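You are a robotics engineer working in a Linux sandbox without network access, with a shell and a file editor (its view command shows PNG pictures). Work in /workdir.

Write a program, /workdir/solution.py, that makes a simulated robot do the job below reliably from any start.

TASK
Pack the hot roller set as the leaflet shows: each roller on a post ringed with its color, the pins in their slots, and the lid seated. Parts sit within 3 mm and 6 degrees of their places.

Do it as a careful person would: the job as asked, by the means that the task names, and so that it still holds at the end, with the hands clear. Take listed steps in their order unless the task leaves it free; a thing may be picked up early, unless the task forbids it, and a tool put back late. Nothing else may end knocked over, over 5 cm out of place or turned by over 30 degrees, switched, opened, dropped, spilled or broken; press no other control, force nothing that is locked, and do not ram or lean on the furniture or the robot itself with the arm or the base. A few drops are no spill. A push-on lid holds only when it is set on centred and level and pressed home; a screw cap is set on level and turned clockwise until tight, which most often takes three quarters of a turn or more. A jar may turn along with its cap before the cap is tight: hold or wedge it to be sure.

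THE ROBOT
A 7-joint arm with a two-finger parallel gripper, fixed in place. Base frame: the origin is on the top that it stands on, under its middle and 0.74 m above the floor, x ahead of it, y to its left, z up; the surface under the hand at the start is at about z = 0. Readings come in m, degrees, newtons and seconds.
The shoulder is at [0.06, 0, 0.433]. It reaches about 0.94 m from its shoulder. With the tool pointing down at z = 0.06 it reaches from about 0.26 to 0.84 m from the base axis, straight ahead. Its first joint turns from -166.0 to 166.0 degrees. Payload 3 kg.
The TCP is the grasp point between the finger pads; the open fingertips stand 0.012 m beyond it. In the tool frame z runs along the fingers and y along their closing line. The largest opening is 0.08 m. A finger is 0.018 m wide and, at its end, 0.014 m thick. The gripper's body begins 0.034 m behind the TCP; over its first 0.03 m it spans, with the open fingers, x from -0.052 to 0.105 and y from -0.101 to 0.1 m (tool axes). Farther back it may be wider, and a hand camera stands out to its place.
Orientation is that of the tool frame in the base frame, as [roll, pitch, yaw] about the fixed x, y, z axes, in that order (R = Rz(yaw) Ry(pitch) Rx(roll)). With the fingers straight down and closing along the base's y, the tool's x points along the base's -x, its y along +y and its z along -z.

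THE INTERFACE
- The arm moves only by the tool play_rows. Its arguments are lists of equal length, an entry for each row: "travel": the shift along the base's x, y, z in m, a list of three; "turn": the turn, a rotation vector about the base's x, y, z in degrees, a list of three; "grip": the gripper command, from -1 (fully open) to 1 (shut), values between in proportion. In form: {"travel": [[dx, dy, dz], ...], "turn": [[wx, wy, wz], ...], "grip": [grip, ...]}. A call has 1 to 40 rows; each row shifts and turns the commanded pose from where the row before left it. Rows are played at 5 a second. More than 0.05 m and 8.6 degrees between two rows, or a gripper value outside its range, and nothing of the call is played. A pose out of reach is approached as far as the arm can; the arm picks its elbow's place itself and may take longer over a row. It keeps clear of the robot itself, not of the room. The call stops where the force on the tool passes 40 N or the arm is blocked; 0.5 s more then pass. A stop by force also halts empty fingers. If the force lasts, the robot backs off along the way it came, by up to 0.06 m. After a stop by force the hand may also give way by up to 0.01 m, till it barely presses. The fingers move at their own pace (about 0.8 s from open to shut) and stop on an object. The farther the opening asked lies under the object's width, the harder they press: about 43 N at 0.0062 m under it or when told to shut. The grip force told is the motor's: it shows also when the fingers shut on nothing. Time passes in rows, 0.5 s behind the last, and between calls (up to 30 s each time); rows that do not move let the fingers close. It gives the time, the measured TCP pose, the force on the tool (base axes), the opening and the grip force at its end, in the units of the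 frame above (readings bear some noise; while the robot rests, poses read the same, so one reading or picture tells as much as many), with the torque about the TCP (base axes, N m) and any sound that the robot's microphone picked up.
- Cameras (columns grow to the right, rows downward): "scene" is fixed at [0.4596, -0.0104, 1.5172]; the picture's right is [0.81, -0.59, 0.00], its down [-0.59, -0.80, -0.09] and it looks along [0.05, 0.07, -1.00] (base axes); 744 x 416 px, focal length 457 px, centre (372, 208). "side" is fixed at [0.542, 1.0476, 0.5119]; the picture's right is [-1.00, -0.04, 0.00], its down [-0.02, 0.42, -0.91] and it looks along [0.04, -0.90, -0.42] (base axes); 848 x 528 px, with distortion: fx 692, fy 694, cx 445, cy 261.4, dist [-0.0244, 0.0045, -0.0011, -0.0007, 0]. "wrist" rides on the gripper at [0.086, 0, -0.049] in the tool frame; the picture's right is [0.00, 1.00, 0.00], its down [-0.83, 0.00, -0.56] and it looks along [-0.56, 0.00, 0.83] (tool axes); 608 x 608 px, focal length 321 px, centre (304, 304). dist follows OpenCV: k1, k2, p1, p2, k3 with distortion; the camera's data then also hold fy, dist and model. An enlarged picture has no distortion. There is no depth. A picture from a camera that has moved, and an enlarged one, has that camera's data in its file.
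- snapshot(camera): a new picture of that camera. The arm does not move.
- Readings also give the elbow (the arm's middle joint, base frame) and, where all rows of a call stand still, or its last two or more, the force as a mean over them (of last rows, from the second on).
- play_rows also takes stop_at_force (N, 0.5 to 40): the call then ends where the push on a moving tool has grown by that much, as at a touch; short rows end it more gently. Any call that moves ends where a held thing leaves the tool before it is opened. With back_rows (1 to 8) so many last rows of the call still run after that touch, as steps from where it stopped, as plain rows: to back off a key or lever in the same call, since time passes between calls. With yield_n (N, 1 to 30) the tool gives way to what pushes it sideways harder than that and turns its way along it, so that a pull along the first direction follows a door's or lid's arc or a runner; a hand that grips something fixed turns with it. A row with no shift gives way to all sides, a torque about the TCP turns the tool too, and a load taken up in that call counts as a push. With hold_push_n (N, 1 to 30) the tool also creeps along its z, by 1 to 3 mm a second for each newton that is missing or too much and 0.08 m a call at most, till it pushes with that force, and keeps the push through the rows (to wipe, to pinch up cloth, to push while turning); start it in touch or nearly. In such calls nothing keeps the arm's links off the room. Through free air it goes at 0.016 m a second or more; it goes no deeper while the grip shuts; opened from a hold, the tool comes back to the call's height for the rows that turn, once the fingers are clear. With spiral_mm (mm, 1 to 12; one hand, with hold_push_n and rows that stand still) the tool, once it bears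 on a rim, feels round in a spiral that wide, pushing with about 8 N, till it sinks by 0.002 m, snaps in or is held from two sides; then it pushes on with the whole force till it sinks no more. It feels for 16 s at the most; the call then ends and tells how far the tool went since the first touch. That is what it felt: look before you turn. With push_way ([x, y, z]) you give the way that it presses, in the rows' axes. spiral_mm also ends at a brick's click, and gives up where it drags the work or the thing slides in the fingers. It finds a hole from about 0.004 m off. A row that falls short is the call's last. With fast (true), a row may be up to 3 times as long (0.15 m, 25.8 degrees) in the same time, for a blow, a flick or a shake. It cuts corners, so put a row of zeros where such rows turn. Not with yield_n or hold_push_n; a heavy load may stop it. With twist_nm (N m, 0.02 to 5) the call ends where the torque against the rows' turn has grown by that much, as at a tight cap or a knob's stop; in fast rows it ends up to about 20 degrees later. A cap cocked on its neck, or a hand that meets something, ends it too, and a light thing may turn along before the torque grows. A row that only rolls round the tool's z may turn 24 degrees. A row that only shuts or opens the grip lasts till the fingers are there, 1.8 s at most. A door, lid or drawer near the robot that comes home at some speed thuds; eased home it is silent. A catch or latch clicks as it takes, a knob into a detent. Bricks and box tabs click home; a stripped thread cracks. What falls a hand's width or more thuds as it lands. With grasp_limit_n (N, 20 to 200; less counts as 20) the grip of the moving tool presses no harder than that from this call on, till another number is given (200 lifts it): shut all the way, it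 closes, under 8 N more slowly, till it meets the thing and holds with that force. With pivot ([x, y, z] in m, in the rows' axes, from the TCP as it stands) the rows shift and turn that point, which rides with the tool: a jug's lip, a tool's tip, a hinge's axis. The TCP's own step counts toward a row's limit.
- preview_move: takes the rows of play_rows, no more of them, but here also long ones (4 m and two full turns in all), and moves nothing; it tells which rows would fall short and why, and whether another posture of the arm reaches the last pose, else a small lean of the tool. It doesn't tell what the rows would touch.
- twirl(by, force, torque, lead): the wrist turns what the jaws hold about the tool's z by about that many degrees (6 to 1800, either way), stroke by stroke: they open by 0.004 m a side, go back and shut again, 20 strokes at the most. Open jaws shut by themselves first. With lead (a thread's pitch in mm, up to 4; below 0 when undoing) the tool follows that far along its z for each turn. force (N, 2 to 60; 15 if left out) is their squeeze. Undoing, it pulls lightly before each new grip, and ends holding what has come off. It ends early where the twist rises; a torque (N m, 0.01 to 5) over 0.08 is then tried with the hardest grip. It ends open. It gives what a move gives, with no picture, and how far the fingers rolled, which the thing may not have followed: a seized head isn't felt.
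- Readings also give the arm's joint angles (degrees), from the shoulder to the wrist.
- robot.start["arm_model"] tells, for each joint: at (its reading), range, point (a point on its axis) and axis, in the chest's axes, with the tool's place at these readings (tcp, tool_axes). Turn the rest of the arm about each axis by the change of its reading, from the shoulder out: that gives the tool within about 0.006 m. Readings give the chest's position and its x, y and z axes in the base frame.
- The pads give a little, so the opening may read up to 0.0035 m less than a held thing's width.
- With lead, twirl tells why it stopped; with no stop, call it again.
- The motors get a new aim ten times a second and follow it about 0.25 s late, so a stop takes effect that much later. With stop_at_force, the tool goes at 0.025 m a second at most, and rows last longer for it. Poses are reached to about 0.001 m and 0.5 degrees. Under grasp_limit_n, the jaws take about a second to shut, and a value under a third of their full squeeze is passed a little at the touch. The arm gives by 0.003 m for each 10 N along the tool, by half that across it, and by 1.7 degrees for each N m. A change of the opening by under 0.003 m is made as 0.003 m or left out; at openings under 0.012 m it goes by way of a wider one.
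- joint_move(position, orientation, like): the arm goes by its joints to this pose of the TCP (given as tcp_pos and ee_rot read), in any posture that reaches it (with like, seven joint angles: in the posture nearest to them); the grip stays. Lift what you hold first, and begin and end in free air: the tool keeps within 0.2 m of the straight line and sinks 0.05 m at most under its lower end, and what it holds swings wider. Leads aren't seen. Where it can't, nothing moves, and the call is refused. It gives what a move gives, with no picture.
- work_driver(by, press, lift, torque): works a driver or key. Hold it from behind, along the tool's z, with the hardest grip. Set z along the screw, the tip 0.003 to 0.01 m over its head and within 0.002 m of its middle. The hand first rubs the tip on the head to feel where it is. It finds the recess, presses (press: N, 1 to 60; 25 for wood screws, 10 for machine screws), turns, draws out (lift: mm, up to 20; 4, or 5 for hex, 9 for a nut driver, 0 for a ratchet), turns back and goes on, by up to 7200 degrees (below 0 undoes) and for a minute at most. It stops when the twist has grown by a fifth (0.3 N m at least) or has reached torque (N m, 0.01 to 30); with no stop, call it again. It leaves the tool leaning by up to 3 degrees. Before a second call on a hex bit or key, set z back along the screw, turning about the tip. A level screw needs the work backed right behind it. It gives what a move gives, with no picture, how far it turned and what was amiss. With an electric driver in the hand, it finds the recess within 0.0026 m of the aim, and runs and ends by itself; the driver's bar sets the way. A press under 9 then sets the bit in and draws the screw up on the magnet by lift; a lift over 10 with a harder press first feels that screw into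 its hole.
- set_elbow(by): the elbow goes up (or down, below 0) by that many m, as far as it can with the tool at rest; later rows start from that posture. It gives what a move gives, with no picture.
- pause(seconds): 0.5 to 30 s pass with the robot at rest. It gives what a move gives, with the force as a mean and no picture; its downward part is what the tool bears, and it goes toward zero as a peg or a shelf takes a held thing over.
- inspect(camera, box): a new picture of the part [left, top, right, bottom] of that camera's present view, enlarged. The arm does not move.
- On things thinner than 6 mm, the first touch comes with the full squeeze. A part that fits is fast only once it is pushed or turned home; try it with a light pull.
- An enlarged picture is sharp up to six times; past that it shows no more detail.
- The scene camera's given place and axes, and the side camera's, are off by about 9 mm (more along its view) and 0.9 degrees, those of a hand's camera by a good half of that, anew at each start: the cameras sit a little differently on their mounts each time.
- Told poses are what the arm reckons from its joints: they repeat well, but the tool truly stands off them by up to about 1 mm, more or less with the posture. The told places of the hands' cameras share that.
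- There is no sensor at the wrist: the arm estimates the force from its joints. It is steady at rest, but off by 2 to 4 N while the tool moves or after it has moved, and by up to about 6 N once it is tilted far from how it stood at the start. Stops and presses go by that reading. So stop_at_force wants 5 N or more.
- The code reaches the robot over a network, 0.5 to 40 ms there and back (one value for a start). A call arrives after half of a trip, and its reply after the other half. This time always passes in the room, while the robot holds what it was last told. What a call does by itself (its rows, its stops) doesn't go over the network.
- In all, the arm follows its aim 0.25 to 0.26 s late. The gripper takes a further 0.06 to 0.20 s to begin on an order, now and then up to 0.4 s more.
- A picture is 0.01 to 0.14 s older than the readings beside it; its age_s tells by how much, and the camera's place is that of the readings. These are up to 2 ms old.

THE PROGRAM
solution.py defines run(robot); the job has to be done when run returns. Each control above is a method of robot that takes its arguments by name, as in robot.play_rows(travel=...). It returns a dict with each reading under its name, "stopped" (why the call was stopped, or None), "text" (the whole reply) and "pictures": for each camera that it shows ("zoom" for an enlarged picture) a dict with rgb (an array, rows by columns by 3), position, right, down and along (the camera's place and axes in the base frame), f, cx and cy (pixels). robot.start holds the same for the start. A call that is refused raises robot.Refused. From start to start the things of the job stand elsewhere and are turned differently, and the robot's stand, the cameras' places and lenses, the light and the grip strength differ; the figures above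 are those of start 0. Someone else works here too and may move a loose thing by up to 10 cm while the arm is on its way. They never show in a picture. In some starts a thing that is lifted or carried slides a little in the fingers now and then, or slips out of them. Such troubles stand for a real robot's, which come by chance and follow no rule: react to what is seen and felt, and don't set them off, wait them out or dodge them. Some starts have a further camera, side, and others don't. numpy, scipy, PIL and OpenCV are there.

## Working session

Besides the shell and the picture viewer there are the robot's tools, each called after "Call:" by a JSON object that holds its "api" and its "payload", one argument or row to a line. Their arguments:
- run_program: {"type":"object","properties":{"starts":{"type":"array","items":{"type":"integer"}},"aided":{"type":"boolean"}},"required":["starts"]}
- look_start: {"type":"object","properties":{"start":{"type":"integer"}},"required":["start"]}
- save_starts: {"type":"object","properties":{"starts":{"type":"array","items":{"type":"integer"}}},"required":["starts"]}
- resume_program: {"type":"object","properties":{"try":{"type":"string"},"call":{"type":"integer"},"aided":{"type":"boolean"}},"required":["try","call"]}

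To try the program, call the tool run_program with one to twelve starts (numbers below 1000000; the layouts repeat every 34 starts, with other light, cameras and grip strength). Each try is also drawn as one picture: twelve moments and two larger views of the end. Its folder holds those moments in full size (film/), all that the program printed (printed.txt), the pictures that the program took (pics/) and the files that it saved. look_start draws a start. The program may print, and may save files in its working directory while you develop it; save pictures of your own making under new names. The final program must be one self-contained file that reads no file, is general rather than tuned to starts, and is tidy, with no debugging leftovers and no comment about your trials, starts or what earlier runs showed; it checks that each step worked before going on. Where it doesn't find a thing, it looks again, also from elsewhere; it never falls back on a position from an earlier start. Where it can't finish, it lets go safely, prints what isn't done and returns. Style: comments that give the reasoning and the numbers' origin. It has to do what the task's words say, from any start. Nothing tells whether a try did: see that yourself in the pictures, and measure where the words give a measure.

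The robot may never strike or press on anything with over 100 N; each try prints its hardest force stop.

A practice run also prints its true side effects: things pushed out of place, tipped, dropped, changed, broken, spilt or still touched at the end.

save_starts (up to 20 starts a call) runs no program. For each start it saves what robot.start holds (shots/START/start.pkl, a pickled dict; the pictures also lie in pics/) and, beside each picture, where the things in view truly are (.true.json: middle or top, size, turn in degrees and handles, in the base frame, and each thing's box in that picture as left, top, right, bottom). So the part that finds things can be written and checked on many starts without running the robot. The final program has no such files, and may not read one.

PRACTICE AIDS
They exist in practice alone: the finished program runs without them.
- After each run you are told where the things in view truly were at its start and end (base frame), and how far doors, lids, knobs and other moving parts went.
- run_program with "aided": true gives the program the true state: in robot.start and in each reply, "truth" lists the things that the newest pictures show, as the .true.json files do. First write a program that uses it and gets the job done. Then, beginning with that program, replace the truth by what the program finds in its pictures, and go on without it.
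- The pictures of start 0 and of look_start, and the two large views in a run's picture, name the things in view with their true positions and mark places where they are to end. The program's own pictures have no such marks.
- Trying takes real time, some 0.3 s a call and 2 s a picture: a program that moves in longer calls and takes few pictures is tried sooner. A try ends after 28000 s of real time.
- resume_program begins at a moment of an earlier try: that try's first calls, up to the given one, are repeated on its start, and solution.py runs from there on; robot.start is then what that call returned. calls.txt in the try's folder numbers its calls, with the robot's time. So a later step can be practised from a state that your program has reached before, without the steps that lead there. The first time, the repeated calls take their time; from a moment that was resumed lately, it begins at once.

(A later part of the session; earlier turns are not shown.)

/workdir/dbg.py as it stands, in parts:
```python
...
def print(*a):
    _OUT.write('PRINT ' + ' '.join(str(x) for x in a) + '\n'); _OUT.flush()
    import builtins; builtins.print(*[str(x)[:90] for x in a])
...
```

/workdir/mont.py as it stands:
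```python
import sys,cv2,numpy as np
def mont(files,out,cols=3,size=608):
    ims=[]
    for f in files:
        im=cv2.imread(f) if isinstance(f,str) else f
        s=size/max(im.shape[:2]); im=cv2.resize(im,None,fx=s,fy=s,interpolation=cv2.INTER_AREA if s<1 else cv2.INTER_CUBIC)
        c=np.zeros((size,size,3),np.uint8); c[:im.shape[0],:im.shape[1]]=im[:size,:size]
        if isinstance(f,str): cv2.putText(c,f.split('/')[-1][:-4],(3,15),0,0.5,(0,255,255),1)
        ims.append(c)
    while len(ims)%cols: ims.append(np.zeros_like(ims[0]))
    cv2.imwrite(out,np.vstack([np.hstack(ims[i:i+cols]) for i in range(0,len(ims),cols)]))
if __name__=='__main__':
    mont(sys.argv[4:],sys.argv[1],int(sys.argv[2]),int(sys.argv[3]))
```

```bash
cd /workdir && cat src/d_motion.py
```

```text
# ---------------------------------------------------------------------------------------------
# Where the hand can go

HOVER = 0.06             # above a grip: the camera sees the part there, clear of the fingertips
CRUISE = 0.12            # nothing loose is higher than 0.111, so hand and load travel above this
INNER = 0.33             # at this radius the hand can turn freely beside the arm's foot
WRIST_TURN = (-105, 195)                     # hand's yaw less its bearing: joint 7, with a margin


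def wrist_turn(hand):
    """The hand's yaw less its bearing, counted without a jump inside the range of joint 7."""
    return (angles(hand)[0] - polar(hand[:3, 3])[1] + 135) % 360 - 135


def arm_line(hand):
    """Joint 7, joint 6 and the elbow, with the elbow up; None if the pose is out of reach."""
    up = hand[:3, 2]
    top = hand[:3, 3] + WRIST_HEIGHT * up
    across = (SHOULDER - top) - (SHOULDER - top) @ up * up
    across /= np.linalg.norm(across) + 1e-9
    wrist = top + WRIST_OFFSET * across
    span = np.linalg.norm(wrist - SHOULDER)
    turn = (np.degrees(np.arctan2(across @ hand[:3, 1], -across @ hand[:3, 0])) + 135) % 360 - 135
    # Joint 4 folds the arm to a span of 0.2 at the least.
    if not (0.215 < span < UPPER_ARM + FOREARM - 0.0015 and WRIST_TURN[0] <= turn <= WRIST_TURN[1]):
        return None
    line = (wrist - SHOULDER) / span
    along = (UPPER_ARM ** 2 - FOREARM ** 2 + span ** 2) / (2 * span)
    rise = np.array([0, 0, 1]) - line[2] * line
    rise *= np.sqrt(UPPER_ARM ** 2 - along ** 2) / np.linalg.norm(rise)
    return top, wrist, SHOULDER + along * line + rise


class Bulk:
    """The room that the hand takes up at some opening, and its load if it has one."""

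    def __init__(self, gap, kind=None, held=None):
        self.groups = [(np.eye(4), np.array(finger_boxes(gap) + list(HAND_BODY), float))]
        if held is not None:
            points = solid(kind)
            self.groups.append((held, np.stack([points.min(0), points.max(0)], 1)[None]))

    def lowest(self, hand):
        return min((apply(hand @ frame, boxes.mean(2))[:, 2]
                    - np.ptp(boxes, axis=2) / 2 @ np.abs((hand @ frame)[2, :3])).min()
                   for frame, boxes in self.groups)

    def lifted(self, hand, floor):
        """The pose straight above at which nothing hangs lower than floor."""
        return raised(hand, max(0, floor - self.lowest(hand)))

    def distance(self, hand, points):
        """From the nearest of these points, up to 0.03."""
        room = 0.03
        for frame, boxes in self.groups:
            near = local(hand @ frame, points)
            near = near[((near > boxes[..., 0].min(0) - room) & (near < boxes[..., 1].max(0) + room)).all(1)]
            room = min(room, box_distance(boxes, near).min(initial=room))
        return room

    def clearance(self, hand, obstacles):
        """The least room round hand, load and forearm, up to 0.03; -1 if out of reach."""
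        line = arm_line(hand)
        if line is None:
            return -1.0
        lowest = self.lowest(hand)
        room = min(lowest, self.distance(hand, obstacles[obstacles[:, 2] > lowest - 0.03]))
        # Only the leaflet stands high enough for the arm's links, which are 0.065 in radius.
        links = np.vstack([np.linspace(line[0], line[1], 3), np.linspace(line[1], line[2], 10)])
        links = links[links[:, 2] < LEAFLET_HEIGHT + 0.1]
        high = obstacles[obstacles[:, 2] > 0.14]
        high = high[polar(high.T)[0] > 0.2]
        return min(room, cdist(links, high).min(initial=1) - 0.065)


def leg(start, goal):
    """Poses from start to goal, one row apart, on a straight line that bends round the arm's foot.

    A straight line between two places on the table can't meet a wall, as an arc could.
    """
    def coordinates(hand):
        return np.array([*polar(hand[:3, 3]), hand[2, 3], wrist_turn(hand), *angles(hand)[1:]])

    first, last = coordinates(start), coordinates(goal)
    share = np.linspace(0, 1, 200)
    radius, bearing, z, turn, tilt, roll = (first + np.outer(share, last - first)).T
    sweep = np.radians(np.clip(abs(last[1] - first[1]), 0.01, 170))
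    chord = first[0] * last[0] * np.sin(sweep) / (first[0] * np.sin(share * sweep)
                                                  + last[0] * np.sin((1 - share) * sweep))
    radius = np.maximum(chord, np.interp(share, (0, 1), np.minimum((first[0], last[0]), INNER)))
    places = cartesian(radius, bearing, z).T
    turns = np.c_[bearing + turn, tilt, roll]
    # A row may be 0.05 m and 8.6 degrees long; these steps stay well under that.
    effort = np.maximum(np.linalg.norm(np.diff(places, axis=0), axis=1) / 0.035,
                        np.abs(np.diff(turns, axis=0)).sum(1) / 7.5) + 1e-9
    effort = np.append(0, np.cumsum(effort))
    stations = np.linspace(0, effort[-1], int(effort[-1]) + 2)[1:]
    rows = np.stack([np.interp(stations, effort, column) for column in np.c_[places, turns].T], 1)
    return [pose(row[:3], *row[3:]) for row in rows]


def routes(start, goal, bulk, obstacles):
    """Ways from start to goal with room for the hand and its load, the lowest first.

    Each rises straight up, crosses over at some height and radius, and comes straight down.
    """
    def crossing(hand, height, outer):
        via = bulk.lifted(hand, height)
        radius, bearing = polar(via[:3, 3])
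        via[:3, 3] = cartesian(np.clip(radius, INNER * (outer < 1), outer), bearing, via[2, 3])
        return via

    def through(*stops):
        return [hand for a, b in zip(stops, stops[1:]) if not np.allclose(a, b, atol=1e-5)
                for hand in leg(a, b)]

    if apart(start, goal) < 0.02 and np.abs(start[:3, :3] - goal[:3, :3]).max() < 0.2:
        yield leg(start, goal)
    for floor in (CRUISE, 0):                # beside the arm's foot there may be no room to rise
        first, last = bulk.lifted(start, floor), bulk.lifted(goal, floor)
        ends = min(bulk.clearance(hand, obstacles) for hand in (first, last))
        needed = np.clip(ends - 0.003, -0.002, 0.012)
        for rise, outer in itertools.product((0.015, 0.06, 0.11, 0.17), (1, 0.65, 0.5, INNER)):
            middle = through(first, crossing(start, CRUISE + rise, outer),
                             crossing(goal, CRUISE + rise, outer), last)
            if all(bulk.clearance(hand, obstacles) >= needed for hand in middle):
                yield through(start, first) + middle + through(last, goal) + [goal]


class Setback(Exception):
    """A step went wrong in a way that another look and another try may mend."""


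class Arm:
    """The robot's controls, in poses of the hand."""

    SQUEEZE = 30         # N: firm for parts of a few grams, and shuts the jaws gently

    def __init__(self, robot):
        self.robot, self.reading = robot, robot.start
        self.grip = 1 - 2 * min(self.gap / MAX_GAP, 1)

    @property
    def hand(self):
        frame = pose(self.reading['tcp_pos'], *self.reading['ee_rot'][::-1])
        frame[:3, :3] = frame[:3, :3] @ TOOL_TO_HAND
        return frame

    @property
    def gap(self):
        return self.reading['finger_gap']

    def rows(self, path):
        steps = list(zip([self.hand] + path, path))
        return {'travel': [(b[:3, 3] - a[:3, 3]).tolist() for a, b in steps],
                'turn': [Rotation.from_matrix(b[:3, :3] @ a[:3, :3].T).as_rotvec(degrees=True).tolist()
                         for a, b in steps],
                'grip': [self.grip] * len(steps)}

    def can_follow(self, path):
        outline = path[::-1][::len(path) // 39 + 1][::-1]
        return 'would fall short' not in self.robot.preview_move(**self.rows(outline))

    def follow(self, path, **options):
        """Plays a path, and a row at rest so that the readings settle; gives why it stopped."""
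        rows = self.rows(path + path[-1:])
        for first in range(0, len(path) + 1, 40):
            piece = {name: values[first:first + 40] for name, values in rows.items()}
            self.reading = self.robot.play_rows(**piece, **options)
            if self.reading['stopped']:
                return self.reading['stopped']
        return None

    def move(self, goal, **options):
        return self.follow(leg(self.hand, goal), **options)

    def set_gap(self, gap):
        self.grip = 1 - 2 * min(gap / MAX_GAP, 1)
        self.reading = self.robot.play_rows(travel=[[0, 0, 0]], turn=[[0, 0, 0]], grip=[self.grip],
                                            grasp_limit_n=self.SQUEEZE)

    def raise_elbow(self):
        """The elbow sags sideways on long swings; the reach is reckoned with it up."""
        line = arm_line(self.hand)
        if line is not None and line[2][2] - self.reading['elbow'][2] > 0.012:
            self.reading = self.robot.set_elbow(by=float(line[2][2] - self.reading['elbow'][2]))


# ---------------------------------------------------------------------------------------------
# Choosing grips

@dataclass(eq=False)
class Grasp:
    grip: np.ndarray     # the hand's pose in the part's frame
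    width: float
    cost: float          # weighed against millimetres of clearance

    @property
    def approach_gap(self):
        return min(self.width + 0.008, MAX_GAP)

    @property
    def release_gap(self):                   # under 0.012 the jaws would open wider first
        return max(self.width + 0.006, 0.0125)


def grasps(kind):
    """Ways to hold a part. The hand tilts about the closing line only, so the pads stay flat."""
    found = []
    for tilt in (0, 10, -10, 20, -20, 30, -30, 40, -40, 50):
        if kind == 'lid':
            # The fingertips stay 4 mm over the lid's top, across the handle or end to end. A grip
            # off the middle wins a few millimetres of reach.
            lean = np.radians(tilt)
            z = LID[2][1] + 0.005 + 0.012 * np.cos(lean) + 0.009 * abs(np.sin(lean))
            holds = [(0.005 * np.sin(lean) + shift, z, yaw, width, cost) for shift, yaw, width, cost in (
                (0, 0, 0.016, 0), (0.015, 0, 0.016, 5), (-0.015, 0, 0.016, 5),
                (0, 90, 0.068, 3), (0.004 * np.sign(tilt), 90, 0.068, 6))]
        elif kind == 'pin':
            holds = [(0, PIN_HEIGHT - depth, 0, 0.006, cost) for depth, cost in ((0.002, 0), (-0.002, 1))]
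        else:
            holds = [(0, ROLLER_HEIGHT - depth, 0, 2 * ROLLER_RADIUS[kind], cost)
                     for depth, cost in ((0.012, 0), (0.004, 2))]
        found += [Grasp(pose(yaw=yaw) @ pose((x, 0, z), 0, tilt), width, cost + abs(tilt) / 5)
                  for x, z, yaw, width, cost in holds]
    if kind == 'lid':                        # the lid is wide enough to meet a leaning hand
        top = box_surface(LID, 0.01)
        found = [grasp for grasp in found if Bulk(grasp.width).distance(grasp.grip, top) > 0.0015]
    return found


def symmetries(kind, step=15):
    return [pose(yaw=yaw) for yaw in range(0, 360, step if kind in ROLLER_RADIUS else 180)]


def nearest_hand(frame, kind, grip, like):
    """Of the hand poses that hold a part at frame with this grip, the one turned most like another."""
    return max((frame @ turn @ grip for turn in symmetries(kind, 1)),
               key=lambda hand: np.trace(hand[:3, :3].T @ like[:3, :3]))


def hand_options(frame, kind, grasp, gap, obstacles, drops=(0,)):
    """(merit, hand pose, drop) for each way to hold a part at frame that leaves room, best first.

    drop is how far above that pose the part has to be let go for the hand to keep clear.
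    """
    bulk = Bulk(gap)
    obstacles = obstacles[np.linalg.norm(obstacles[:, :2] - frame[:2, 3], axis=1) < 0.4]
    # A part on the heater has to be brought in over its neighbours.
    rise = CRUISE - frame[2, 3] if frame[2, 3] > 0.02 else HOVER
    options = []
    for turn in symmetries(kind):
        hand = frame @ turn @ grasp.grip
        above = bulk.clearance(raised(hand, rise), obstacles)
        for drop in drops if above > 0.001 else ():
            room = min(above, bulk.clearance(raised(hand, drop), obstacles))
            if room > 0.001:
                merit = 1000 * min(room, 0.008) - 300 * drop - abs(wrist_turn(hand) - 20) / 100
                options.append((merit, hand, drop))
            if room > min(0.006, above - 1e-6):
                break
    return sorted(options, key=lambda option: -option[0])
```

```bash
cd /workdir && cat src/e_job.py; cat src/dbg.py 2>/dev/null || cat dbg.py; cat build.sh
```

```text
# ---------------------------------------------------------------------------------------------
# The job

class GiveUp(Exception):
    """The job can't be taken any further."""


@dataclass
class Plan:
    part: Part
    seat: int                                # None: the part is only set down for a new grip
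    grasp: Grasp
    pick: np.ndarray                         # poses of the hand
    place: np.ndarray
    drop: float
    merit: float


# How far a part is into its seat when it is home. Half of that is enough to guide it, so a
# roller or a pin may be let go early where the hand has no room.
ENGAGEMENT = dict.fromkeys(ROLLER_RADIUS, POST_TOP - DECK[2][1])
ENGAGEMENT.update(pin=PIN_BLOCK[2][1] - 0.049, lid=DECK[2][1] - DECK[2][0])
TOUCH = 10               # N: well over the force reading's drift of 2 to 4 N


class Job:
    def __init__(self, robot):
        self.robot, self.arm, self.camera, self.world = robot, Arm(robot), Camera(), World()
        self.kind = self.held = None         # what is in the fingers, and its pose in the hand
        self.sweep_views = []
        self.may_shift_rack = True
        self.verdicts = {}                   # the robot's answers on poses of the hand

    # -- moving and looking

    @property
    def bulk(self):
        return Bulk(self.arm.gap, self.kind, self.held)

    def route(self, goal):
        ways = routes(self.arm.hand, goal, self.bulk, self.world.obstacles())
        return next((path for path in itertools.islice(ways, 6) if self.arm.can_follow(path)), None)

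    def travel(self, goal):
        path = self.route(goal)
        if path is None:
            raise Setback('no free way for the arm')
        stopped = self.arm.follow(path)
        if stopped or np.linalg.norm(self.arm.hand[:3, 3] - goal[:3, 3]) > 0.005:
            raise Setback(f'the arm did not arrive ({stopped})')
        self.arm.raise_elbow()

    def picture(self):
        load = None if self.held is None else apply(self.held, body(self.kind))
        picture = self.robot.snapshot(camera='wrist')['pictures']['wrist']
        return View(self.camera, picture, self.arm.hand, self.arm.gap, load)

    def look(self):
        view = self.picture()
        self.world.update(view)
        return view

    def go_over(self, point, height, turn=None):
        """Takes the camera above a point, with the wrist turned as near to turn as there is room."""
        turn = wrist_turn(self.arm.hand) if turn is None else turn
        radius, bearing = polar(point)
        bulk, obstacles = self.bulk, self.world.obstacles()
        for rise, inward, option in itertools.product(
                (0, 0.06, 0.12), (0, 0.08, 0.16), sorted(range(-90, 181, 30), key=lambda t: abs(t - turn))):
            # The camera looks down just behind the TCP, so the TCP goes a little past the point.
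            hand = pose(cartesian(max(radius - inward, 0.27), bearing, height + rise), bearing + option)
            hand = hand @ pose((0.025, 0, 0))
            if bulk.clearance(hand, obstacles) > 0.02 and self.route(hand) is not None:
                return self.travel(hand)
        raise Setback('no place to look from')

    def sweep(self, radius=0.31, offset=0):
        """Pictures all round, from above the leaflet's top; neighbours overlap behind the fingers."""
        self.arm.set_gap(MAX_GAP)
        self.arm.move(raised(self.arm.hand, max(0, 0.38 - self.arm.hand[2, 3])) if self.world.leaflet is None else self.arm.hand)
        bearings = np.arange(-90 - offset, 91 + offset, 30)
        views = []
        for bearing in bearings[::-1] if polar(self.arm.hand[:3, 3])[1] > 0 else bearings:
            self.travel(pose(cartesian(radius, bearing, 0.38), bearing, 8))
            views.append(self.picture())
        return views

    # -- getting to know the table

    def survey(self):
        world = self.world
        for radius, offset in ((0.31, 0), (0.36, 15), (0.42, 0)):
            self.sweep_views = views = self.sweep(radius, offset)
            self.camera.balance(views)
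            for view in views:
                view.develop()
            world.heater = find_heater(views, world.filled)
            world.leaflet = None if world.heater is None else find_leaflet(views, world.heater)
            if world.leaflet is not None and self.calibrate():
                break
        else:
            raise GiveUp('the heater or the leaflet was not found')
        for view in views:
            view.develop()
        world.leaflet = find_leaflet(views, world.heater)
        for view in views:
            world.update(view)

    def calibrate(self):
        """A mount that is off makes the heater seem to move as the hand turns round it."""
        world, views = self.world, []
        for turn, along, height in ((-90, 0.05, 0.24), (0, -0.05, 0.2), (90, 0.05, 0.2), (180, -0.05, 0.24)):
            self.go_over(apply(world.heater, (along, 0, 0)), height, turn)
            views.append(self.picture())
        self.camera.mount = np.zeros(6)
        world.heater, share = fit(views, heater_shape(world.filled), world.heater, ON_TABLE,
                                  reaches=(14, 10, 7, 5, 3, 2, 2), calibrate=True)
        log('calibrate', self, share)
        return share > 0.75

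    def check_heater(self, view):
        """Measures the heater anew; False if it is not where it was."""
        frame, share = fit([view], heater_shape(self.world.filled), self.world.heater, ON_TABLE,
                           reaches=(6, 3, 2))
        log('heater', self, share, frame)
        if share > 0.55:
            self.world.heater = frame
        return share > 0.55

    def find_heater_again(self):
        for turn in (0, 90, -90):
            self.go_over(self.world.heater[:3, 3], 0.36, turn)
            view = self.picture()
            frame = find_heater([view], self.world.filled)
            if frame is not None:
                self.world.heater = frame
                if self.check_heater(view):
                    return
        raise Setback('the heater is not where it was')

    def seek(self, kind, near=None):
        """Looks for a part: round the place where it was, then all over the table."""
        for turn in (0, 120) if near is not None else ():
            self.go_over(near, 0.28, turn)
            self.look()
            if self.world.parts(kind):
                return
        for radius, offset in ((0.36, 15), (0.31, 0)):
            for view in self.sweep(radius, offset):
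                self.world.update(view)
            if self.world.parts(kind):
                return
        raise GiveUp(f'no {kind} part was found')

    # -- planning

    def picks(self, part, choices, world=None):
        obstacles = (world or self.world).obstacles(but=part)
        return [hand_options(part.frame, part.kind, grasp, grasp.approach_gap, obstacles)
                for grasp in choices]

    def places(self, kind, frame, choices, early):
        obstacles = self.world.obstacles()
        drops = np.linspace(0, ENGAGEMENT[kind] / 2, 4) if early and kind != 'lid' else (0,)
        # A pin next door may be brushed as the fingers open: it is loose in its slot.
        return [hand_options(frame, kind, grasp, grasp.width if kind == 'pin' else grasp.release_gap,
                             obstacles, drops) for grasp in choices]

    @staticmethod
    def combine(part, seat, choices, picks, places):
        """Plans that take a part up and put it down with one and the same grip."""
        return [Plan(part, seat, grasp, pick, place, drop, a + b - grasp.cost)
                for grasp, ups, downs in zip(choices, picks, places)
                for a, pick, _ in ups[:3] for b, place, drop in downs[:3]]

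    def first_in_reach(self, plans):
        """The best plan that the robot's own preview passes, or None."""
        def reaches(hand):
            key = hand.round(4).tobytes()
            if key not in self.verdicts:
                high = raised(hand, HOVER)
                outside = high.copy()
                outside[:3, 3] = cartesian(0.45, polar(hand[:3, 3])[1], 0.25)
                self.verdicts[key] = self.arm.can_follow(
                    leg(self.arm.hand, outside) + leg(outside, high) + leg(high, hand))
            return self.verdicts[key]

        return next((plan for plan in sorted(plans, key=lambda plan: -plan.merit)[:60]
                     if reaches(plan.pick) and reaches(raised(plan.place, plan.drop))), None)

    def free_spots(self, part):
        """Bare places at an easy radius where a part can be set down, the nearest first."""
        table = table_likeness(self.sweep_views, self.world.heater)
        obstacles = self.world.obstacles(but=part)
        obstacles = obstacles[obstacles[:, 2] < 0.15]
        size = np.abs(solid(part.kind)[:, :2]).max()
        spots = [pose(cartesian(radius, bearing, 0), angles(part.frame)[0] * (part.kind == 'lid'))
                 for radius in np.arange(0.32, 0.66, 0.04) for bearing in range(-90, 91, 6)]
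        for spot in sorted(spots, key=lambda spot: apart(spot, part.frame)):
            if np.linalg.norm(obstacles[:, :2] - spot[:2, 3], axis=1).min() < size + 0.035:
                continue
            ring = apply(spot, circle(size + 0.03, 0))
            seen = np.max([view.sample(image * view.clear, ring)
                           for view, image in zip(self.sweep_views, table)], axis=0)
            if seen.mean() > 0.9 and apart(spot, part.frame) > 0.05:
                yield spot

    def plan_regrip(self, part):
        """A plan to set a part down where the hand can take it again upright, or None."""
        choices = grasps(part.kind)
        picks = self.picks(part, choices)
        for spot in itertools.islice(self.free_spots(part), 0, 15, 3) if any(picks) else ():
            plan = self.first_in_reach(self.combine(part, None, choices, picks,
                                                    self.places(part.kind, spot, choices, False)))
            if plan:
                return plan
        return None

    def plan_rack_shift(self):
        """A plan to draw the rack, by one of its pins, to where all of them have more room.

        0.04 keeps it well within the 5 cm that a thing may end from its place.
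        """
        world, choices = self.world, grasps('pin')

        def least_room(state):
            return min(max((options[0][0] - grasp.cost for grasp, options in
                            zip(choices, self.picks(pin, choices, state)) if options), default=-99)
                       for pin in state.parts('pin'))

        others = copy.copy(world)
        others.rack, others.loose = None, [part for part in world.loose if part.kind != 'pin']
        others = others.obstacles()
        states = [world.with_rack_moved(shift) for shift in circle(0.04, 0, 16)]
        states = [state for state in states if box_distance(RACK, local(state.rack, others)).min() > 0.008]
        best = max(states, key=least_room, default=world)
        if least_room(best) < least_room(world) + 2:
            return None
        shift = pose(best.rack[:3, 3] - world.rack[:3, 3])
        # The nearer the pin is to the rack's middle, the less the rack tends to turn.
        plans = [Plan(pin, None, grasp, pick, shift @ pick, 0, merit - grasp.cost - 50 * apart(pin.frame, world.rack))
                 for pin in world.parts('pin') for grasp, options in zip(choices, self.picks(pin, choices))
                 for merit, pick, _ in options
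                 if Bulk(grasp.approach_gap).clearance(shift @ pick, others) > 0.002]
        return self.first_in_reach(plans)

    def choose(self, kind):
        """The next move with a part of this kind.

        Room only shrinks as the heater fills, so the part or seat with the least room goes first.
        """
        world, choices = self.world, grasps(kind)
        picks = {part: self.picks(part, choices) for part in world.parts(kind)}
        places = {seat: self.places(kind, world.seat(seat), choices, True)
                  for seat in world.open_seats(kind)}
        plans = [plan for part in picks for seat in places
                 for plan in self.combine(part, seat, choices, picks[part], places[seat])]
        groups = [(part, [plan for plan in plans if plan.part is part]) for part in picks]
        groups += [(None, [plan for plan in plans if plan.seat == seat]) for seat in places]
        for part, group in sorted(groups, key=lambda entry: max(
                (plan.merit for plan in entry[1]), default=-np.inf)):
            plan = self.first_in_reach(group)
            if part is not None and kind != 'pin':
                plan = plan or self.plan_regrip(part)
            elif part is not None and (plan is None or plan.merit < 2) and self.may_shift_rack:
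                plan = self.plan_rack_shift() or plan
            if plan is not None:
                log('plan', self, plan.merit, plan, plan.part)
                return plan
        raise Setback(f'no grip leaves room for a {kind} part')

    # -- one part

    def approach(self, kind):
        """Brings the open hand over a part that the last picture shows; gives the plan for it."""
        world = self.world
        for _ in range(5):
            plan = self.choose(kind)
            part = plan.part
            self.arm.set_gap(plan.grasp.approach_gap)
            self.travel(raised(plan.pick, HOVER))
            view = self.look()
            seen = [other for other in world.parts(kind) if other.seen_in is view]
            now = min(seen, key=lambda other: apart(other.frame, part.frame), default=None)
            log('approach', self, part, now)
            if now is not None:
                pick = nearest_hand(now.frame, kind, plan.grasp.grip, plan.pick)
                room = self.bulk.clearance(pick, world.obstacles(but=now))
                if apart(pick, plan.pick) < 0.01 and abs(wrist_turn(pick) - wrist_turn(plan.pick)) < 8 and room > 0:
                    plan.pick = pick
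                    return now, plan
            if part in world.loose:
                world.loose.remove(part)
            if now is None or apart(now.frame, part.frame) > 0.11:
                self.go_over(part.frame[:3, 3], 0.28)
                self.look()
            if not world.parts(kind):
                break
        raise Setback(f'the {kind} part is not where it was')

    def grip(self, part, plan):
        arm = self.arm
        arm.move(raised(plan.pick, HOVER - 0.01))
        if arm.move(plan.pick, stop_at_force=TOUCH):
            raise Setback('the fingers met something on the way down')
        arm.set_gap(0)
        log('grip', self, part)
        if abs(arm.gap - plan.grasp.width) > 0.004:
            arm.set_gap(max(arm.gap + 0.006, plan.grasp.approach_gap))
            raise Setback('the grip missed')

    def lift(self, part, plan):
        self.world.loose.remove(part)
        self.kind, self.held = part.kind, np.linalg.inv(plan.grasp.grip)
        self.arm.move(raised(plan.pick, HOVER))
        self.check_hold(plan.grasp)

    def check_hold(self, grasp):
        if abs(self.arm.gap - grasp.width) > 0.004:
            self.held = None
            raise Setback(f'the {self.kind} part slipped out of the fingers')

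    def aim(self, plan):
        """Measures the heater and the held part from above the seat; gives the hand's goal."""
        world, arm, kind = self.world, self.arm, self.kind
        goal = plan.place
        for _ in range(4):
            self.travel(self.bulk.lifted(goal, CRUISE if plan.seat is not None else HOVER))
            self.check_hold(plan.grasp)
            view = self.picture()
            frame, share = fit([view], part_shape(kind), arm.hand @ self.held, IN_FINGERS, held=True)
            log('held', self, share, frame)
            if plan.seat is None:
                world.update(view)
                return nearest_hand(plan.place @ np.linalg.inv(plan.grasp.grip), kind, np.linalg.inv(self.held), goal)
            if not self.check_heater(view):
                self.find_heater_again()
            goal = nearest_hand(world.seat(plan.seat), kind, np.linalg.inv(self.held), goal)
            if apart(goal, arm.hand) < 0.01:
                return goal
        raise Setback('the seat could not be measured')

    def shift_rack(self, plan):
        arm = self.arm
        self.may_shift_rack = False
        shift = plan.place[:3, 3] - plan.pick[:3, 3]
        arm.move(pose(shift) @ arm.hand, stop_at_force=TOUCH)
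        arm.set_gap(plan.grasp.release_gap)
        arm.move(raised(arm.hand, HOVER))
        self.world = self.world.with_rack_moved(shift)
        self.go_over(self.world.rack[:3, 3], 0.2)
        self.look()

    def put(self, plan):
        arm, kind = self.arm, self.kind
        for shift in (0, 0.002, -0.002, 0.004, -0.004, 0):
            goal = self.aim(plan)
            goal = pose(shift * apply(pose(yaw=angles(goal)[0]), (1, 0, 0))) @ goal
            arm.move(raised(goal, arm.hand[2, 3] - goal[2, 3] - 0.005))
            stopped = arm.move(raised(goal, plan.drop - 0.001), stop_at_force=TOUCH)
            short = arm.hand[2, 3] - goal[2, 3] - plan.drop
            log('put', self, short, stopped)
            self.check_hold(plan.grasp)
            if ENGAGEMENT[kind] - plan.drop - short > min(0.006, ENGAGEMENT[kind] / 2) + 0.01 * (kind in ROLLER_RADIUS):
                break
            arm.move(raised(arm.hand, 0.02))
        else:
            raise Setback(f'the {kind} part would not go into its place')
        arm.set_gap(plan.grasp.release_gap)
        self.held = None
        arm.move(raised(goal, HOVER + 0.01))
        view = self.look()
        if plan.seat is not None:
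            self.world.filled.add(plan.seat)
            if not self.is_seated(view, plan.seat):
                log('unseated', self)

    def is_seated(self, view, seat):
        self.check_heater(view)
        kind, frame = SEATS[seat][0], self.world.seat(seat)
        if kind in ROLLER_RADIUS:
            dots = find_dots(view, kind, frame[2, 3] + ROLLER_HEIGHT)
            off = min((np.linalg.norm(dot[:2] - frame[:2, 3]) for dot in dots), default=1)
            share = 1
        else:
            found, share = fit([view], part_shape(kind), frame, ON_TABLE)
            off = np.linalg.norm(local(frame, found[:3, 3]) * (1, 0.4 if kind == 'pin' else 1, 0))
        log('seated', self, off, share)
        return off < 0.003 and share > 0.5

    def recover(self):
        if self.held is not None and self.arm.gap < 0.002:
            self.held = None
        if self.held is not None:
            raise GiveUp('holding')
        self.arm.move(raised(self.arm.hand, max(0, CRUISE - self.arm.hand[2, 3])))

    def pack(self):
        self.survey()
        setbacks = 0
        for kind in dict.fromkeys(kind for kind, _ in SEATS):
            while self.world.open_seats(kind):
                try:
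                    if not self.world.parts(kind):
                        self.seek(kind)
                    part, plan = self.approach(kind)
                    self.grip(part, plan)
                    if kind == 'pin' and plan.seat is None:
                        self.shift_rack(plan)
                    else:
                        self.lift(part, plan)
                        self.put(plan)
                except Setback as trouble:
                    print(f'Trying again: {trouble}.')
                    log('setback', self)
                    setbacks += 1
                    if setbacks > 4:
                        raise GiveUp(str(trouble))
                    self.recover()
        self.go_over(self.world.heater[:3, 3], 0.3)
        self.picture()


def log(*a): pass


def run(robot):
    job = Job(robot)
    try:
        job.pack()
    except (GiveUp, Setback, robot.Refused) as trouble:
        print(f'Stopped: {trouble}.')


# ---- dev only
import time as _time
_T = {'truth': [], 'n': 0, 'pic': 0}
def _near(kind, p):
    c = [t for t in _T['truth'] if kind in t['name']]
    return min(c, key=lambda t: np.linalg.norm(np.array(t['centre']) - p), default=None)
def _err(kind, frame):
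    c = apply(frame, (0, 0, {'lid': .0505, 'heater': .046}.get(kind, .031))); t = _near(kind, c)
    if t is None: return ''
    e = (c - t['centre']) * 1000
    y = '' if kind in ROLLER_RADIUS else ' yaw%.1f' % ((angles(frame)[0] - t['yaw'] + 90) % 180 - 90)
    return 'ERR(%.1f %.1f %.1f%s tilt %s)' % (*e, y, t['tilt'])
def log(what, job, *a):
    s = ''
    if what == 'calibrate': s = 'share %.2f mount %s %s %s white %s' % (a[0], np.round(job.camera.mount[:3] * 1000, 1), np.round(np.degrees(job.camera.mount[3:]), 2), _err('heater', job.world.heater), np.round(job.camera.white, 2))
    elif what == 'heater': s = 'share %.2f moved %.1f %s' % (a[0], 1000 * apart(a[1], job.world.heater), _err('heater', a[1]))
    elif what == 'plan':
        m, p, part = a
        s = '%s merit %.1f grip z%.3f %s w%.3f pick r%.2f t%.0f place r%.2f t%.0f drop %.3f seat %s' % (part.kind, m, p.grasp.grip[2, 3], np.round(angles(p.grasp.grip)[:2]), p.grasp.width, polar(p.pick[:3, 3])[0], wrist_turn(p.pick), polar(p.place[:3, 3])[0], wrist_turn(p.place), p.drop, p.seat)
    elif what == 'approach': s = 'NONE' if a[1] is None else 'moved %.1f %s' % (1000 * apart(a[0].frame, a[1].frame), _err(a[1].kind, a[1].frame))
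    elif what == 'grip': s = 'gap %.4f force %s' % (job.arm.gap, job.arm.reading['grip_force'])
    elif what == 'held':
        d = np.linalg.inv(job.arm.hand) @ a[1]; e = d @ np.linalg.inv(job.held)
        s = 'share %.2f slide %s rot %s %s' % (a[0], np.round(e[:3, 3] * 1000, 1), np.round(angles(e), 1), _err(job.kind, a[1]))
    elif what == 'put': s = 'short %.1f %s F %s' % (a[0] * 1000, 'STOP' if a[1] else '', job.arm.reading['wrist_force'])
    elif what == 'seated': s = 'off %.1f share %.2f' % (a[0] * 1000, a[1])
    else: s = ' '.join(str(x) for x in a)
    _OUT.write('[%d p%d t%.0f] %s %s\n' % (_T['n'], _T['pic'], job.arm.reading['time_s'], what, s)); _OUT.flush()
class _Spy:
    def __init__(s, r): s._r = r
    def __getattr__(s, k):
        f = getattr(s._r, k)
        if k in ('start', 'Refused'): return f
        def g(**kw):
            _T['n'] += 1
            o = f(**kw)
            if k == 'snapshot': _T['pic'] += 1; _T['truth'] = o.get('truth') or []
            if isinstance(_T['truth'], dict): _T['truth'] = _T['truth'].get('things', [])
            if k == 'preview_move':
                if 'would fall short' in o: _OUT.write('   preview: %s\n' % str(o['would fall short'])[:150])
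            elif (o.get('stopped') and 'as was asked' not in o['stopped']) or 'sound' in o['text']:
                _OUT.write('   [%d] %s stopped=%s %s\n' % (_T['n'], k, str(o.get('stopped'))[:70], [l for l in o['text'].split('\n') if 'sound' in l]))
            return o
        return g
_CTX = []
_picture = Job.picture
def _pic(self):
    v = _picture(self); w = self.world
    _CTX.append(dict(hand=v.hand, gap=v.gap, mount=self.camera.mount.copy(), white=self.camera.white, held=self.held, kind=self.kind, heater=w.heater, leaflet=w.leaflet, rack=w.rack, filled=set(w.filled), loose=[(p.kind, p.frame) for p in w.loose], truth=_T['truth'], call=_T['n'], load=v.load))
    if self.held is not None:
        t = _near(self.kind, apply(v.hand @ self.held, (0, 0, .031)))
        if t:
            e = local(v.hand, t['centre']) - apply(self.held, (0, 0, .0505 if self.kind == 'lid' else .031))
            _OUT.write('   true in hand %s tilt %s gap %.4f\n' % (np.round(e * 1000, 1), t['tilt'], v.gap))
    return v
Job.picture = _pic
_run = run
def print(*a):
    _OUT.write('PRINT ' + ' '.join(str(x) for x in a) + '\n'); _OUT.flush()
    import builtins; builtins.print(*[str(x)[:90] for x in a])
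def run(robot):
    global _OUT
    _OUT = open('log.txt', 'w'); t0 = _time.process_time()
    try: _run(_Spy(robot))
    except Exception:
        import traceback; _OUT.write(traceback.format_exc()); raise
    finally: _OUT.write('cpu %.0f\n' % (_time.process_time() - t0)); _OUT.close(); import pickle; pickle.dump(_CTX, open('ctx.pkl', 'wb'))
cat src/[a-z]_*.py > solution.py
if [ "$1" = dbg ]; then cat dbg.py >> solution.py; fi
```

```bash
cd /workdir; cat plantest.py; cat pt.sh; cat rep.py; cat ld.py; cat exp1.py
```

```text
import sys,time,pickle,os,numpy as np
from geo import truth
import solution as S
LEAF=pickle.load(open('leaf.pkl','rb')) if os.path.exists('leaf.pkl') else {}
class Fake:
    start=dict(tcp_pos=[.4,0,.35],ee_rot=[180,0,180],finger_gap=.08,time_s=0)
class FA(S.Arm):
    hand=None; gap=.08
    def can_follow(s,p): return True
def world(s):
    w=S.World(); w.leaflet=LEAF.get(s); seen=[]
    for t in truth(s):
        k=t['name'].replace('roller','').strip(); c=t['centre']
        F=S.pose((c[0],c[1],.004*(k=='pin')),0 if k in S.ROLLER_RADIUS else t['yaw'])
        if k=='heater': w.heater=F
        else: w.loose.append(S.Part(k,F))
    pins=w.parts('pin')
    if pins: w.rack=S.pose(np.r_[np.mean([p.frame[:2,3] for p in pins],0),0],S.angles(pins[0].frame)[0])
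    return w
def test(s,verbose=False):
    j=S.Job(Fake); j.arm=FA(Fake); j.arm.hand=S.pose((.4,0,.35)); j.world=w=world(s); out=[]; info={}
    S.log=lambda what,job,*a: info.update(m=a[0]) if what=='plan' else None
    def spots(part):
        ob=w.obstacles(but=part); ob=ob[ob[:,2]<.15]; size=np.abs(S.solid(part.kind)[:,:2]).max()
        sp=[S.pose(S.cartesian(r,b,0),S.angles(part.frame)[0]*(part.kind=='lid')) for r in np.arange(.32,.66,.04) for b in range(-90,91,6)]
        return (x for x in sorted(sp,key=lambda x:S.apart(x,part.frame)) if np.linalg.norm(ob[:,:2]-x[:2,3],axis=1).min()>size+.035 and S.apart(x,part.frame)>.05)
    j.free_spots=spots
    for kind in dict.fromkeys(k for k,_ in S.SEATS):
        n=0
        while w.open_seats(kind) and w.parts(kind) and n<10:
            n+=1
            try: p=j.choose(kind); part=p.part
            except S.Setback:
                out.append('FAIL:%s(%s)'%(kind,' '.join('%.2f'%S.polar(x.frame[:3,3])[0] for x in w.parts(kind)))); w.filled|=set(w.open_seats(kind)); [w.loose.remove(x) for x in w.parts(kind)]; break
            a=S.angles(p.grasp.grip); tag=''
            j.arm.gap=p.grasp.approach_gap
            if j.route(S.raised(p.pick,S.HOVER)) is None: tag+='!R1'
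            if kind=='pin' and p.seat is None:
                sh=p.place[:3,3]-p.pick[:3,3]; j.world=w=w.with_rack_moved(sh); j.may_shift_rack=False; out.append('RACK%st%d%s'%(np.round(sh[:2]*1000).astype(int).tolist(),round(a[1]),tag)); continue
            j.arm.hand=S.raised(p.pick,S.HOVER); w.loose.remove(part); j.kind=kind; j.held=np.linalg.inv(p.grasp.grip); j.arm.gap=p.grasp.width
            g=j.bulk.lifted(p.place,S.CRUISE if p.seat is not None else S.HOVER)
            if j.route(g) is None: tag+='!R2'
            j.arm.hand=S.raised(p.place,S.HOVER+.01); j.held=None
            if p.seat is None: w.loose.append(S.Part(kind,p.place@np.linalg.inv(p.grasp.grip))); tag+='~'
            else: w.filled.add(p.seat)
            if abs(a[0])>45: tag+='W'
            if abs(a[1])>1: tag+='t%d'%round(a[1])
            if p.drop: tag+='d%d'%(p.drop*1000)
            if info['m']<0: tag+='m%d'%info['m']
            if tag: out.append(kind[:2]+':'+tag)
    return out
if __name__=='__main__':
    for s in (map(int,sys.argv[1:]) if sys.argv[1:] else range(34)):
        t=time.time(); print(s,' '.join(test(s)),'%.0fs'%(time.time()-t),flush=True)
sh build.sh; export OMP_NUM_THREADS=1; L=${@:-$(seq 0 33)}; echo $L | tr ' ' '\n' | xargs -P2 -n1 python3 plantest.py | sort -n | sed -E 's/ (ju|la|sm|pi):t-?[12]0( |$)/\2/g;s/ (ju|la|sm|pi):t-?[12]0( |$)/\2/g; s/ pi:(t10)?d3//g'
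import sys,glob,re
import numpy as np
for d in sorted(glob.glob(f'runs/{sys.argv[1]}_start{sys.argv[2] if sys.argv[2:] else "*"}'),key=lambda d:int(d.split('start')[1])):
    print('==',d); L=open(d+'/log.txt').read().split('\n'); prev=None; plan=''; npre=0; nshow=0
    for l in L:
        show=False; num=lambda pat:[float(x) for x in re.search(pat,l).group(1).split()]
        if ' plan ' in l: plan=l
        elif 'preview:' in l: npre+=1
        elif 'true in hand' in l:
            e=num(r'\[(.*?)\]'); show=max(abs(e[0]),abs(e[1]))>2.6 or abs(e[2])>2 or num(r'tilt (\S+)')[0]>2
        elif ' calibrate ' in l: show=num(r'share (\S+)')[0]<.85
        elif ' heater ' in l: show=num(r'share (\S+)')[0]<.6 or num(r'moved (\S+)')[0]>3
        elif ' approach ' in l: show='NONE' in l or num(r'moved (\S+)')[0]>9
        elif ' grip ' in l: show=False
        elif ' held ' in l: show='-v' in sys.argv
        elif ' put ' in l: show=num(r'short (\S+)')[0]>3
        elif ' seated ' in l: show=num(r'off (\S+)')[0]>2.9 or num(r'share (\S+)')[0]<.55
        elif 'setback' in l or l.startswith('cpu'): pass
        else: show=bool(l.strip())
        if show:
            if plan and nshow<int(__import__("os").environ.get("N",14)): print('  ',re.sub(r'merit |grip |\[\d+ p\d+ t\d+\] plan ','',plan)[:100]); plan=''
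            nshow+=1
            if nshow<=int(__import__("os").environ.get("N",14)) or "Stopped" in l or "Not done" in l: print(l[:130])
    print('   previews failed',npre,L[-2])
import glob,pickle,numpy as np,cv2
from geo import load
import solution as S
from mont import mont
class Run:
    def __init__(s,d):
        s.d=d if d.startswith('runs') else 'runs/'+d; s.fs=sorted(glob.glob(s.d+'/pics/*_wrist.png'),key=lambda f:int(f.split('/')[-1].split('_')[0]))[1:]; s.ctx=pickle.load(open(s.d+'/ctx.pkl','rb'))
    def view(s,p,last=False):
        c=s.ctx[p-1]; cam=S.Camera(); k=s.ctx[-1] if last else c; cam.mount=k['mount']; cam.white=k['white']
        return S.View(cam,load(s.fs[p-1]),c['hand'],c['gap'],c['load']),c
    def world(s,p):
        c=s.ctx[p-1]; w=S.World(); w.heater=c['heater']; w.leaflet=c['leaflet']; w.rack=c['rack']; w.filled=set(c['filled']); w.loose=[S.Part(k,f) for k,f in c['loose']]; return w
def draw(v,pts=None,box=None,scale=2,col=(0,255,0),im=None):
    box=box or (0,0,608,608)
    if im is None: im=cv2.resize(v.raw[box[1]:box[3],box[0]:box[2],::-1],None,fx=scale,fy=scale,interpolation=cv2.INTER_CUBIC)
    if pts is not None:
        for p in (pts if pts.shape[1]==2 else v.project(pts)):
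            if abs(p).max()<5000: cv2.circle(im,(int((p[0]+.5-box[0])*scale*8),int((p[1]+.5-box[1])*scale*8)),8,col,-1,cv2.LINE_AA,3)
    return im

def _pack(self):
    self.survey(); w=self.world; arm=self.arm
    lid=w.parts('lid')[0]
    for turn,h in ((-90,.18),(0,.25),(90,.18),(180,.25),(45,.3),(-45,.2)):
        self.go_over(lid.frame[:3,3],h,turn); self.look()
    w.filled=set()
    part,plan=self.approach('lid'); self.grip(part,plan); self.lift(part,plan); self.picture()
    goal=self.aim(plan)
    arm.move(raised(goal,.03)); self.picture()
    st=arm.move(raised(goal,-.004),stop_at_force=10); log('put',self,arm.hand[2,3]-goal[2,3],st); self.picture()
    for f in (10,20,28):
        arm.reading=self.robot.play_rows(travel=[[0,0,0]]*12,turn=[[0,0,0]]*12,grip=[arm.grip]*12,hold_push_n=f,push_way=[0,0,-1])
        log('press',self,f,arm.hand[2,3]-goal[2,3],arm.reading['text']); self.picture()
    arm.move(raised(arm.hand,.006)); log('up',self,arm.hand[2,3]-goal[2,3],arm.reading['wrist_force']); self.picture()
    arm.move(goal,stop_at_force=10)
    arm.set_gap(.03); self.held=None; arm.move(raised(goal,.07)); w.filled={14}; self.picture()
    for turn,h in ((-90,.25),(90,.3)):
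        self.go_over(w.heater[:3,3],h,turn); self.picture()
Job.pack=_pack
```

View /workdir/start0/pics/000_scene.png

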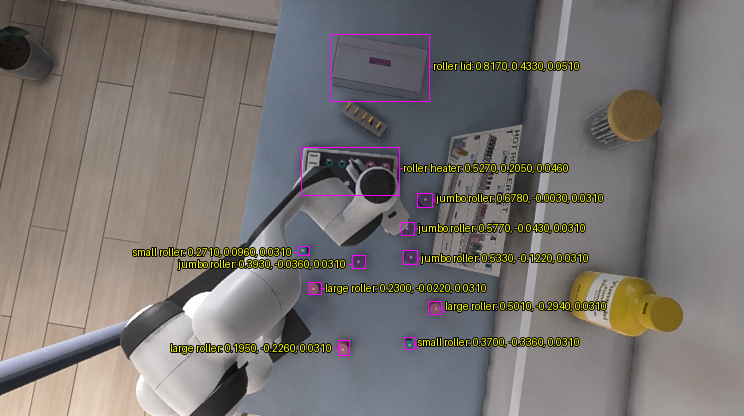

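```bash
cd /workdir && python3 - <<'E'
import cv2,numpy as np,json,pickle,glob
from geo import load
import geo,inspect
print(inspect.getsource(geo)[:1800])
print(sorted(glob.glob('runs/010_start39/film/*'))[:20])
E
grep -n "put\b" runs/010_*/log.txt | awk '$6>3' | head -20; ls runs/010_start39 | head
```

```text
import numpy as np, cv2, json, pickle, glob
def load(path):
    c=json.load(open(path[:-4]+'.json')); c={k:(np.array(v) if isinstance(v,list) else v) for k,v in c.items()}
    c['rgb']=cv2.imread(path)[:,:,::-1].copy(); return c
def axes(c):
    M=np.array([c['right'],c['down'],c['along']]); u,_,vt=np.linalg.svd(M); return u@vt
def proj(c,P):
    q=(np.asarray(P,float)-c['position'])@axes(c).T
    x=q[...,0]/q[...,2]; y=q[...,1]/q[...,2]
    if 'dist' in c:
        k1,k2,p1,p2,k3=c['dist']; r=x*x+y*y; s=1+k1*r+k2*r*r+k3*r**3
        x,y=x*s+2*p1*x*y+p2*(r+2*x*x), y*s+p1*(r+2*y*y)+2*p2*x*y
    return np.stack([c['f']*x+c['cx'],c.get('fy',c['f'])*y+c['cy']],-1)
def ray(c,uv):
    uv=np.asarray(uv,float)
    d=np.stack([(uv[...,0]-c['cx'])/c['f'],(uv[...,1]-c['cy'])/c.get('fy',c['f']),np.ones(uv.shape[:-1])],-1)@axes(c)
    return d/np.linalg.norm(d,axis=-1,keepdims=True)
def hit(c,uv,z):
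    d=ray(c,uv); return c['position']+d*((z-c['position'][2])/d[...,2])[...,None]
def tri(obs):
    A=np.zeros((3,3));b=np.zeros(3)
    for c,uv in obs:
        d=ray(c,uv); M=np.eye(3)-np.outer(d,d); A+=M; b+=M@c['position']
    return np.linalg.solve(A,b)
def ortho(c,z,x0,x1,y0,y1,res,T=None):
    X,Y=np.meshgrid(np.arange(x0,x1,res),np.arange(y1,y0,-res))
    P=np.stack([X,Y,np.full_like(X,z)],-1)
    if T is not None:
        a=np.radians(T[2]); P=P@np.array([[np.cos(a),np.sin(a),0],[-np.sin(a),np.cos(a),0],[0,0,1]])+[T[0],T[1],0]
    uv=(proj(c,P)-0.5).astype(np.float32)
    return cv2.remap(c['rgb'],uv[...,0],uv[...,1],cv2.INTER_LINEAR)
def truth(s):
    th={}
    for f in glob.glob(f'shots/{s}/pics/*.true.json'):
        for t in json.load(open(f))['things']: th[(t['name'],tuple(t['centre']))]=t
    return list(th.values())

['runs/010_start39/film/00_0s.png', 'runs/010_start39/film/01_23s.png', 'runs/010_start39/film/02_54s.png', 'runs/010_start39/film/03_71s.png', 'runs/010_start39/film/04_96s.png', 'runs/010_start39/film/05_127s.png', 'runs/010_start39/film/06_160s.png', 'runs/010_start39/film/07_200s.png', 'runs/010_start39/film/08_251s.png', 'runs/010_start39/film/09_297s.png', 'runs/010_start39/film/10_368s.png', 'runs/010_start39/film/11_453s.png']
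runs/010_start44/log.txt:104:ValueError: matmul: Input operand 1 does not have enough dimensions (has 0, gufunc core with signature (n?,k),(k,m?)->(n?,m?) requires 1)
runs/010_start63/log.txt:57:[169 p29 t224] put short 21.5  F [-1.6, 0.6, 0.6]
calls.txt
ctx.pkl
film
film.png
log.txt
pics
printed.txt
solution.py
```

View /workdir/start0/pics/000_side.png

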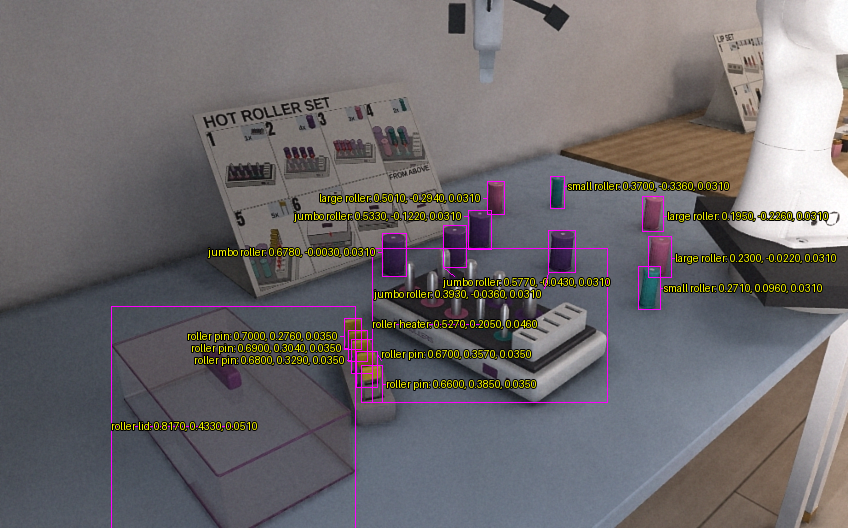

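```bash
cd /workdir && python3 - <<'E'
from mont import mont
import cv2,glob
fs=sorted(glob.glob('runs/010_start39/film/*'))
print(cv2.imread(fs[0]).shape)
mont([cv2.imread(f) for f in [fs[i] for i in (2,4,6,9)]],'/tmp/m.png',2,700)
E
sed -n 52,60p runs/010_start63/log.txt; sed -n 165,172p runs/010_start63/calls.txt | cut -c1-300
```

```text
(400, 640, 3)
[160 p28 t207] approach moved 0.6 ERR(-0.7 0.2 0.0 tilt 0)
[163 p28 t212] grip gap 0.0321 force 29.2
   true in hand [ 0.2 -0.6  0.1] tilt 0 gap 0.0321
[167 p29 t221] held share 0.50 slide [ 2.2 -1.5 -0.6] rot [0.  3.4 0.7] ERR(-1.1 0.2 -0.6 tilt 0)
[167 p29 t221] heater share 1.00 moved 0.2 ERR(0.7 0.9 -0.0 yaw0.2 tilt 0)
[169 p29 t224] put short 21.5  F [-1.6, 0.6, 0.6]
[172 p30 t226] heater share 1.00 moved 0.1 ERR(0.6 1.0 -0.0 yaw0.2 tilt 0)
[172 p30 t226] seated off 0.4 share 1.00
[174 p30 t226] plan large merit 15.2 grip z0.050 [0. 0.] w0.033 pick r0.36 t13 place r0.34 t-56 drop 0.000 seat 6
165 213.4 s preview_move
166 220.9 s play_rows
167 220.9 s snapshot
168 221.9 s play_rows
169 224.5 s play_rows
170 225.4 s play_rows
171 226.5 s play_rows
172 226.6 s snapshot
```

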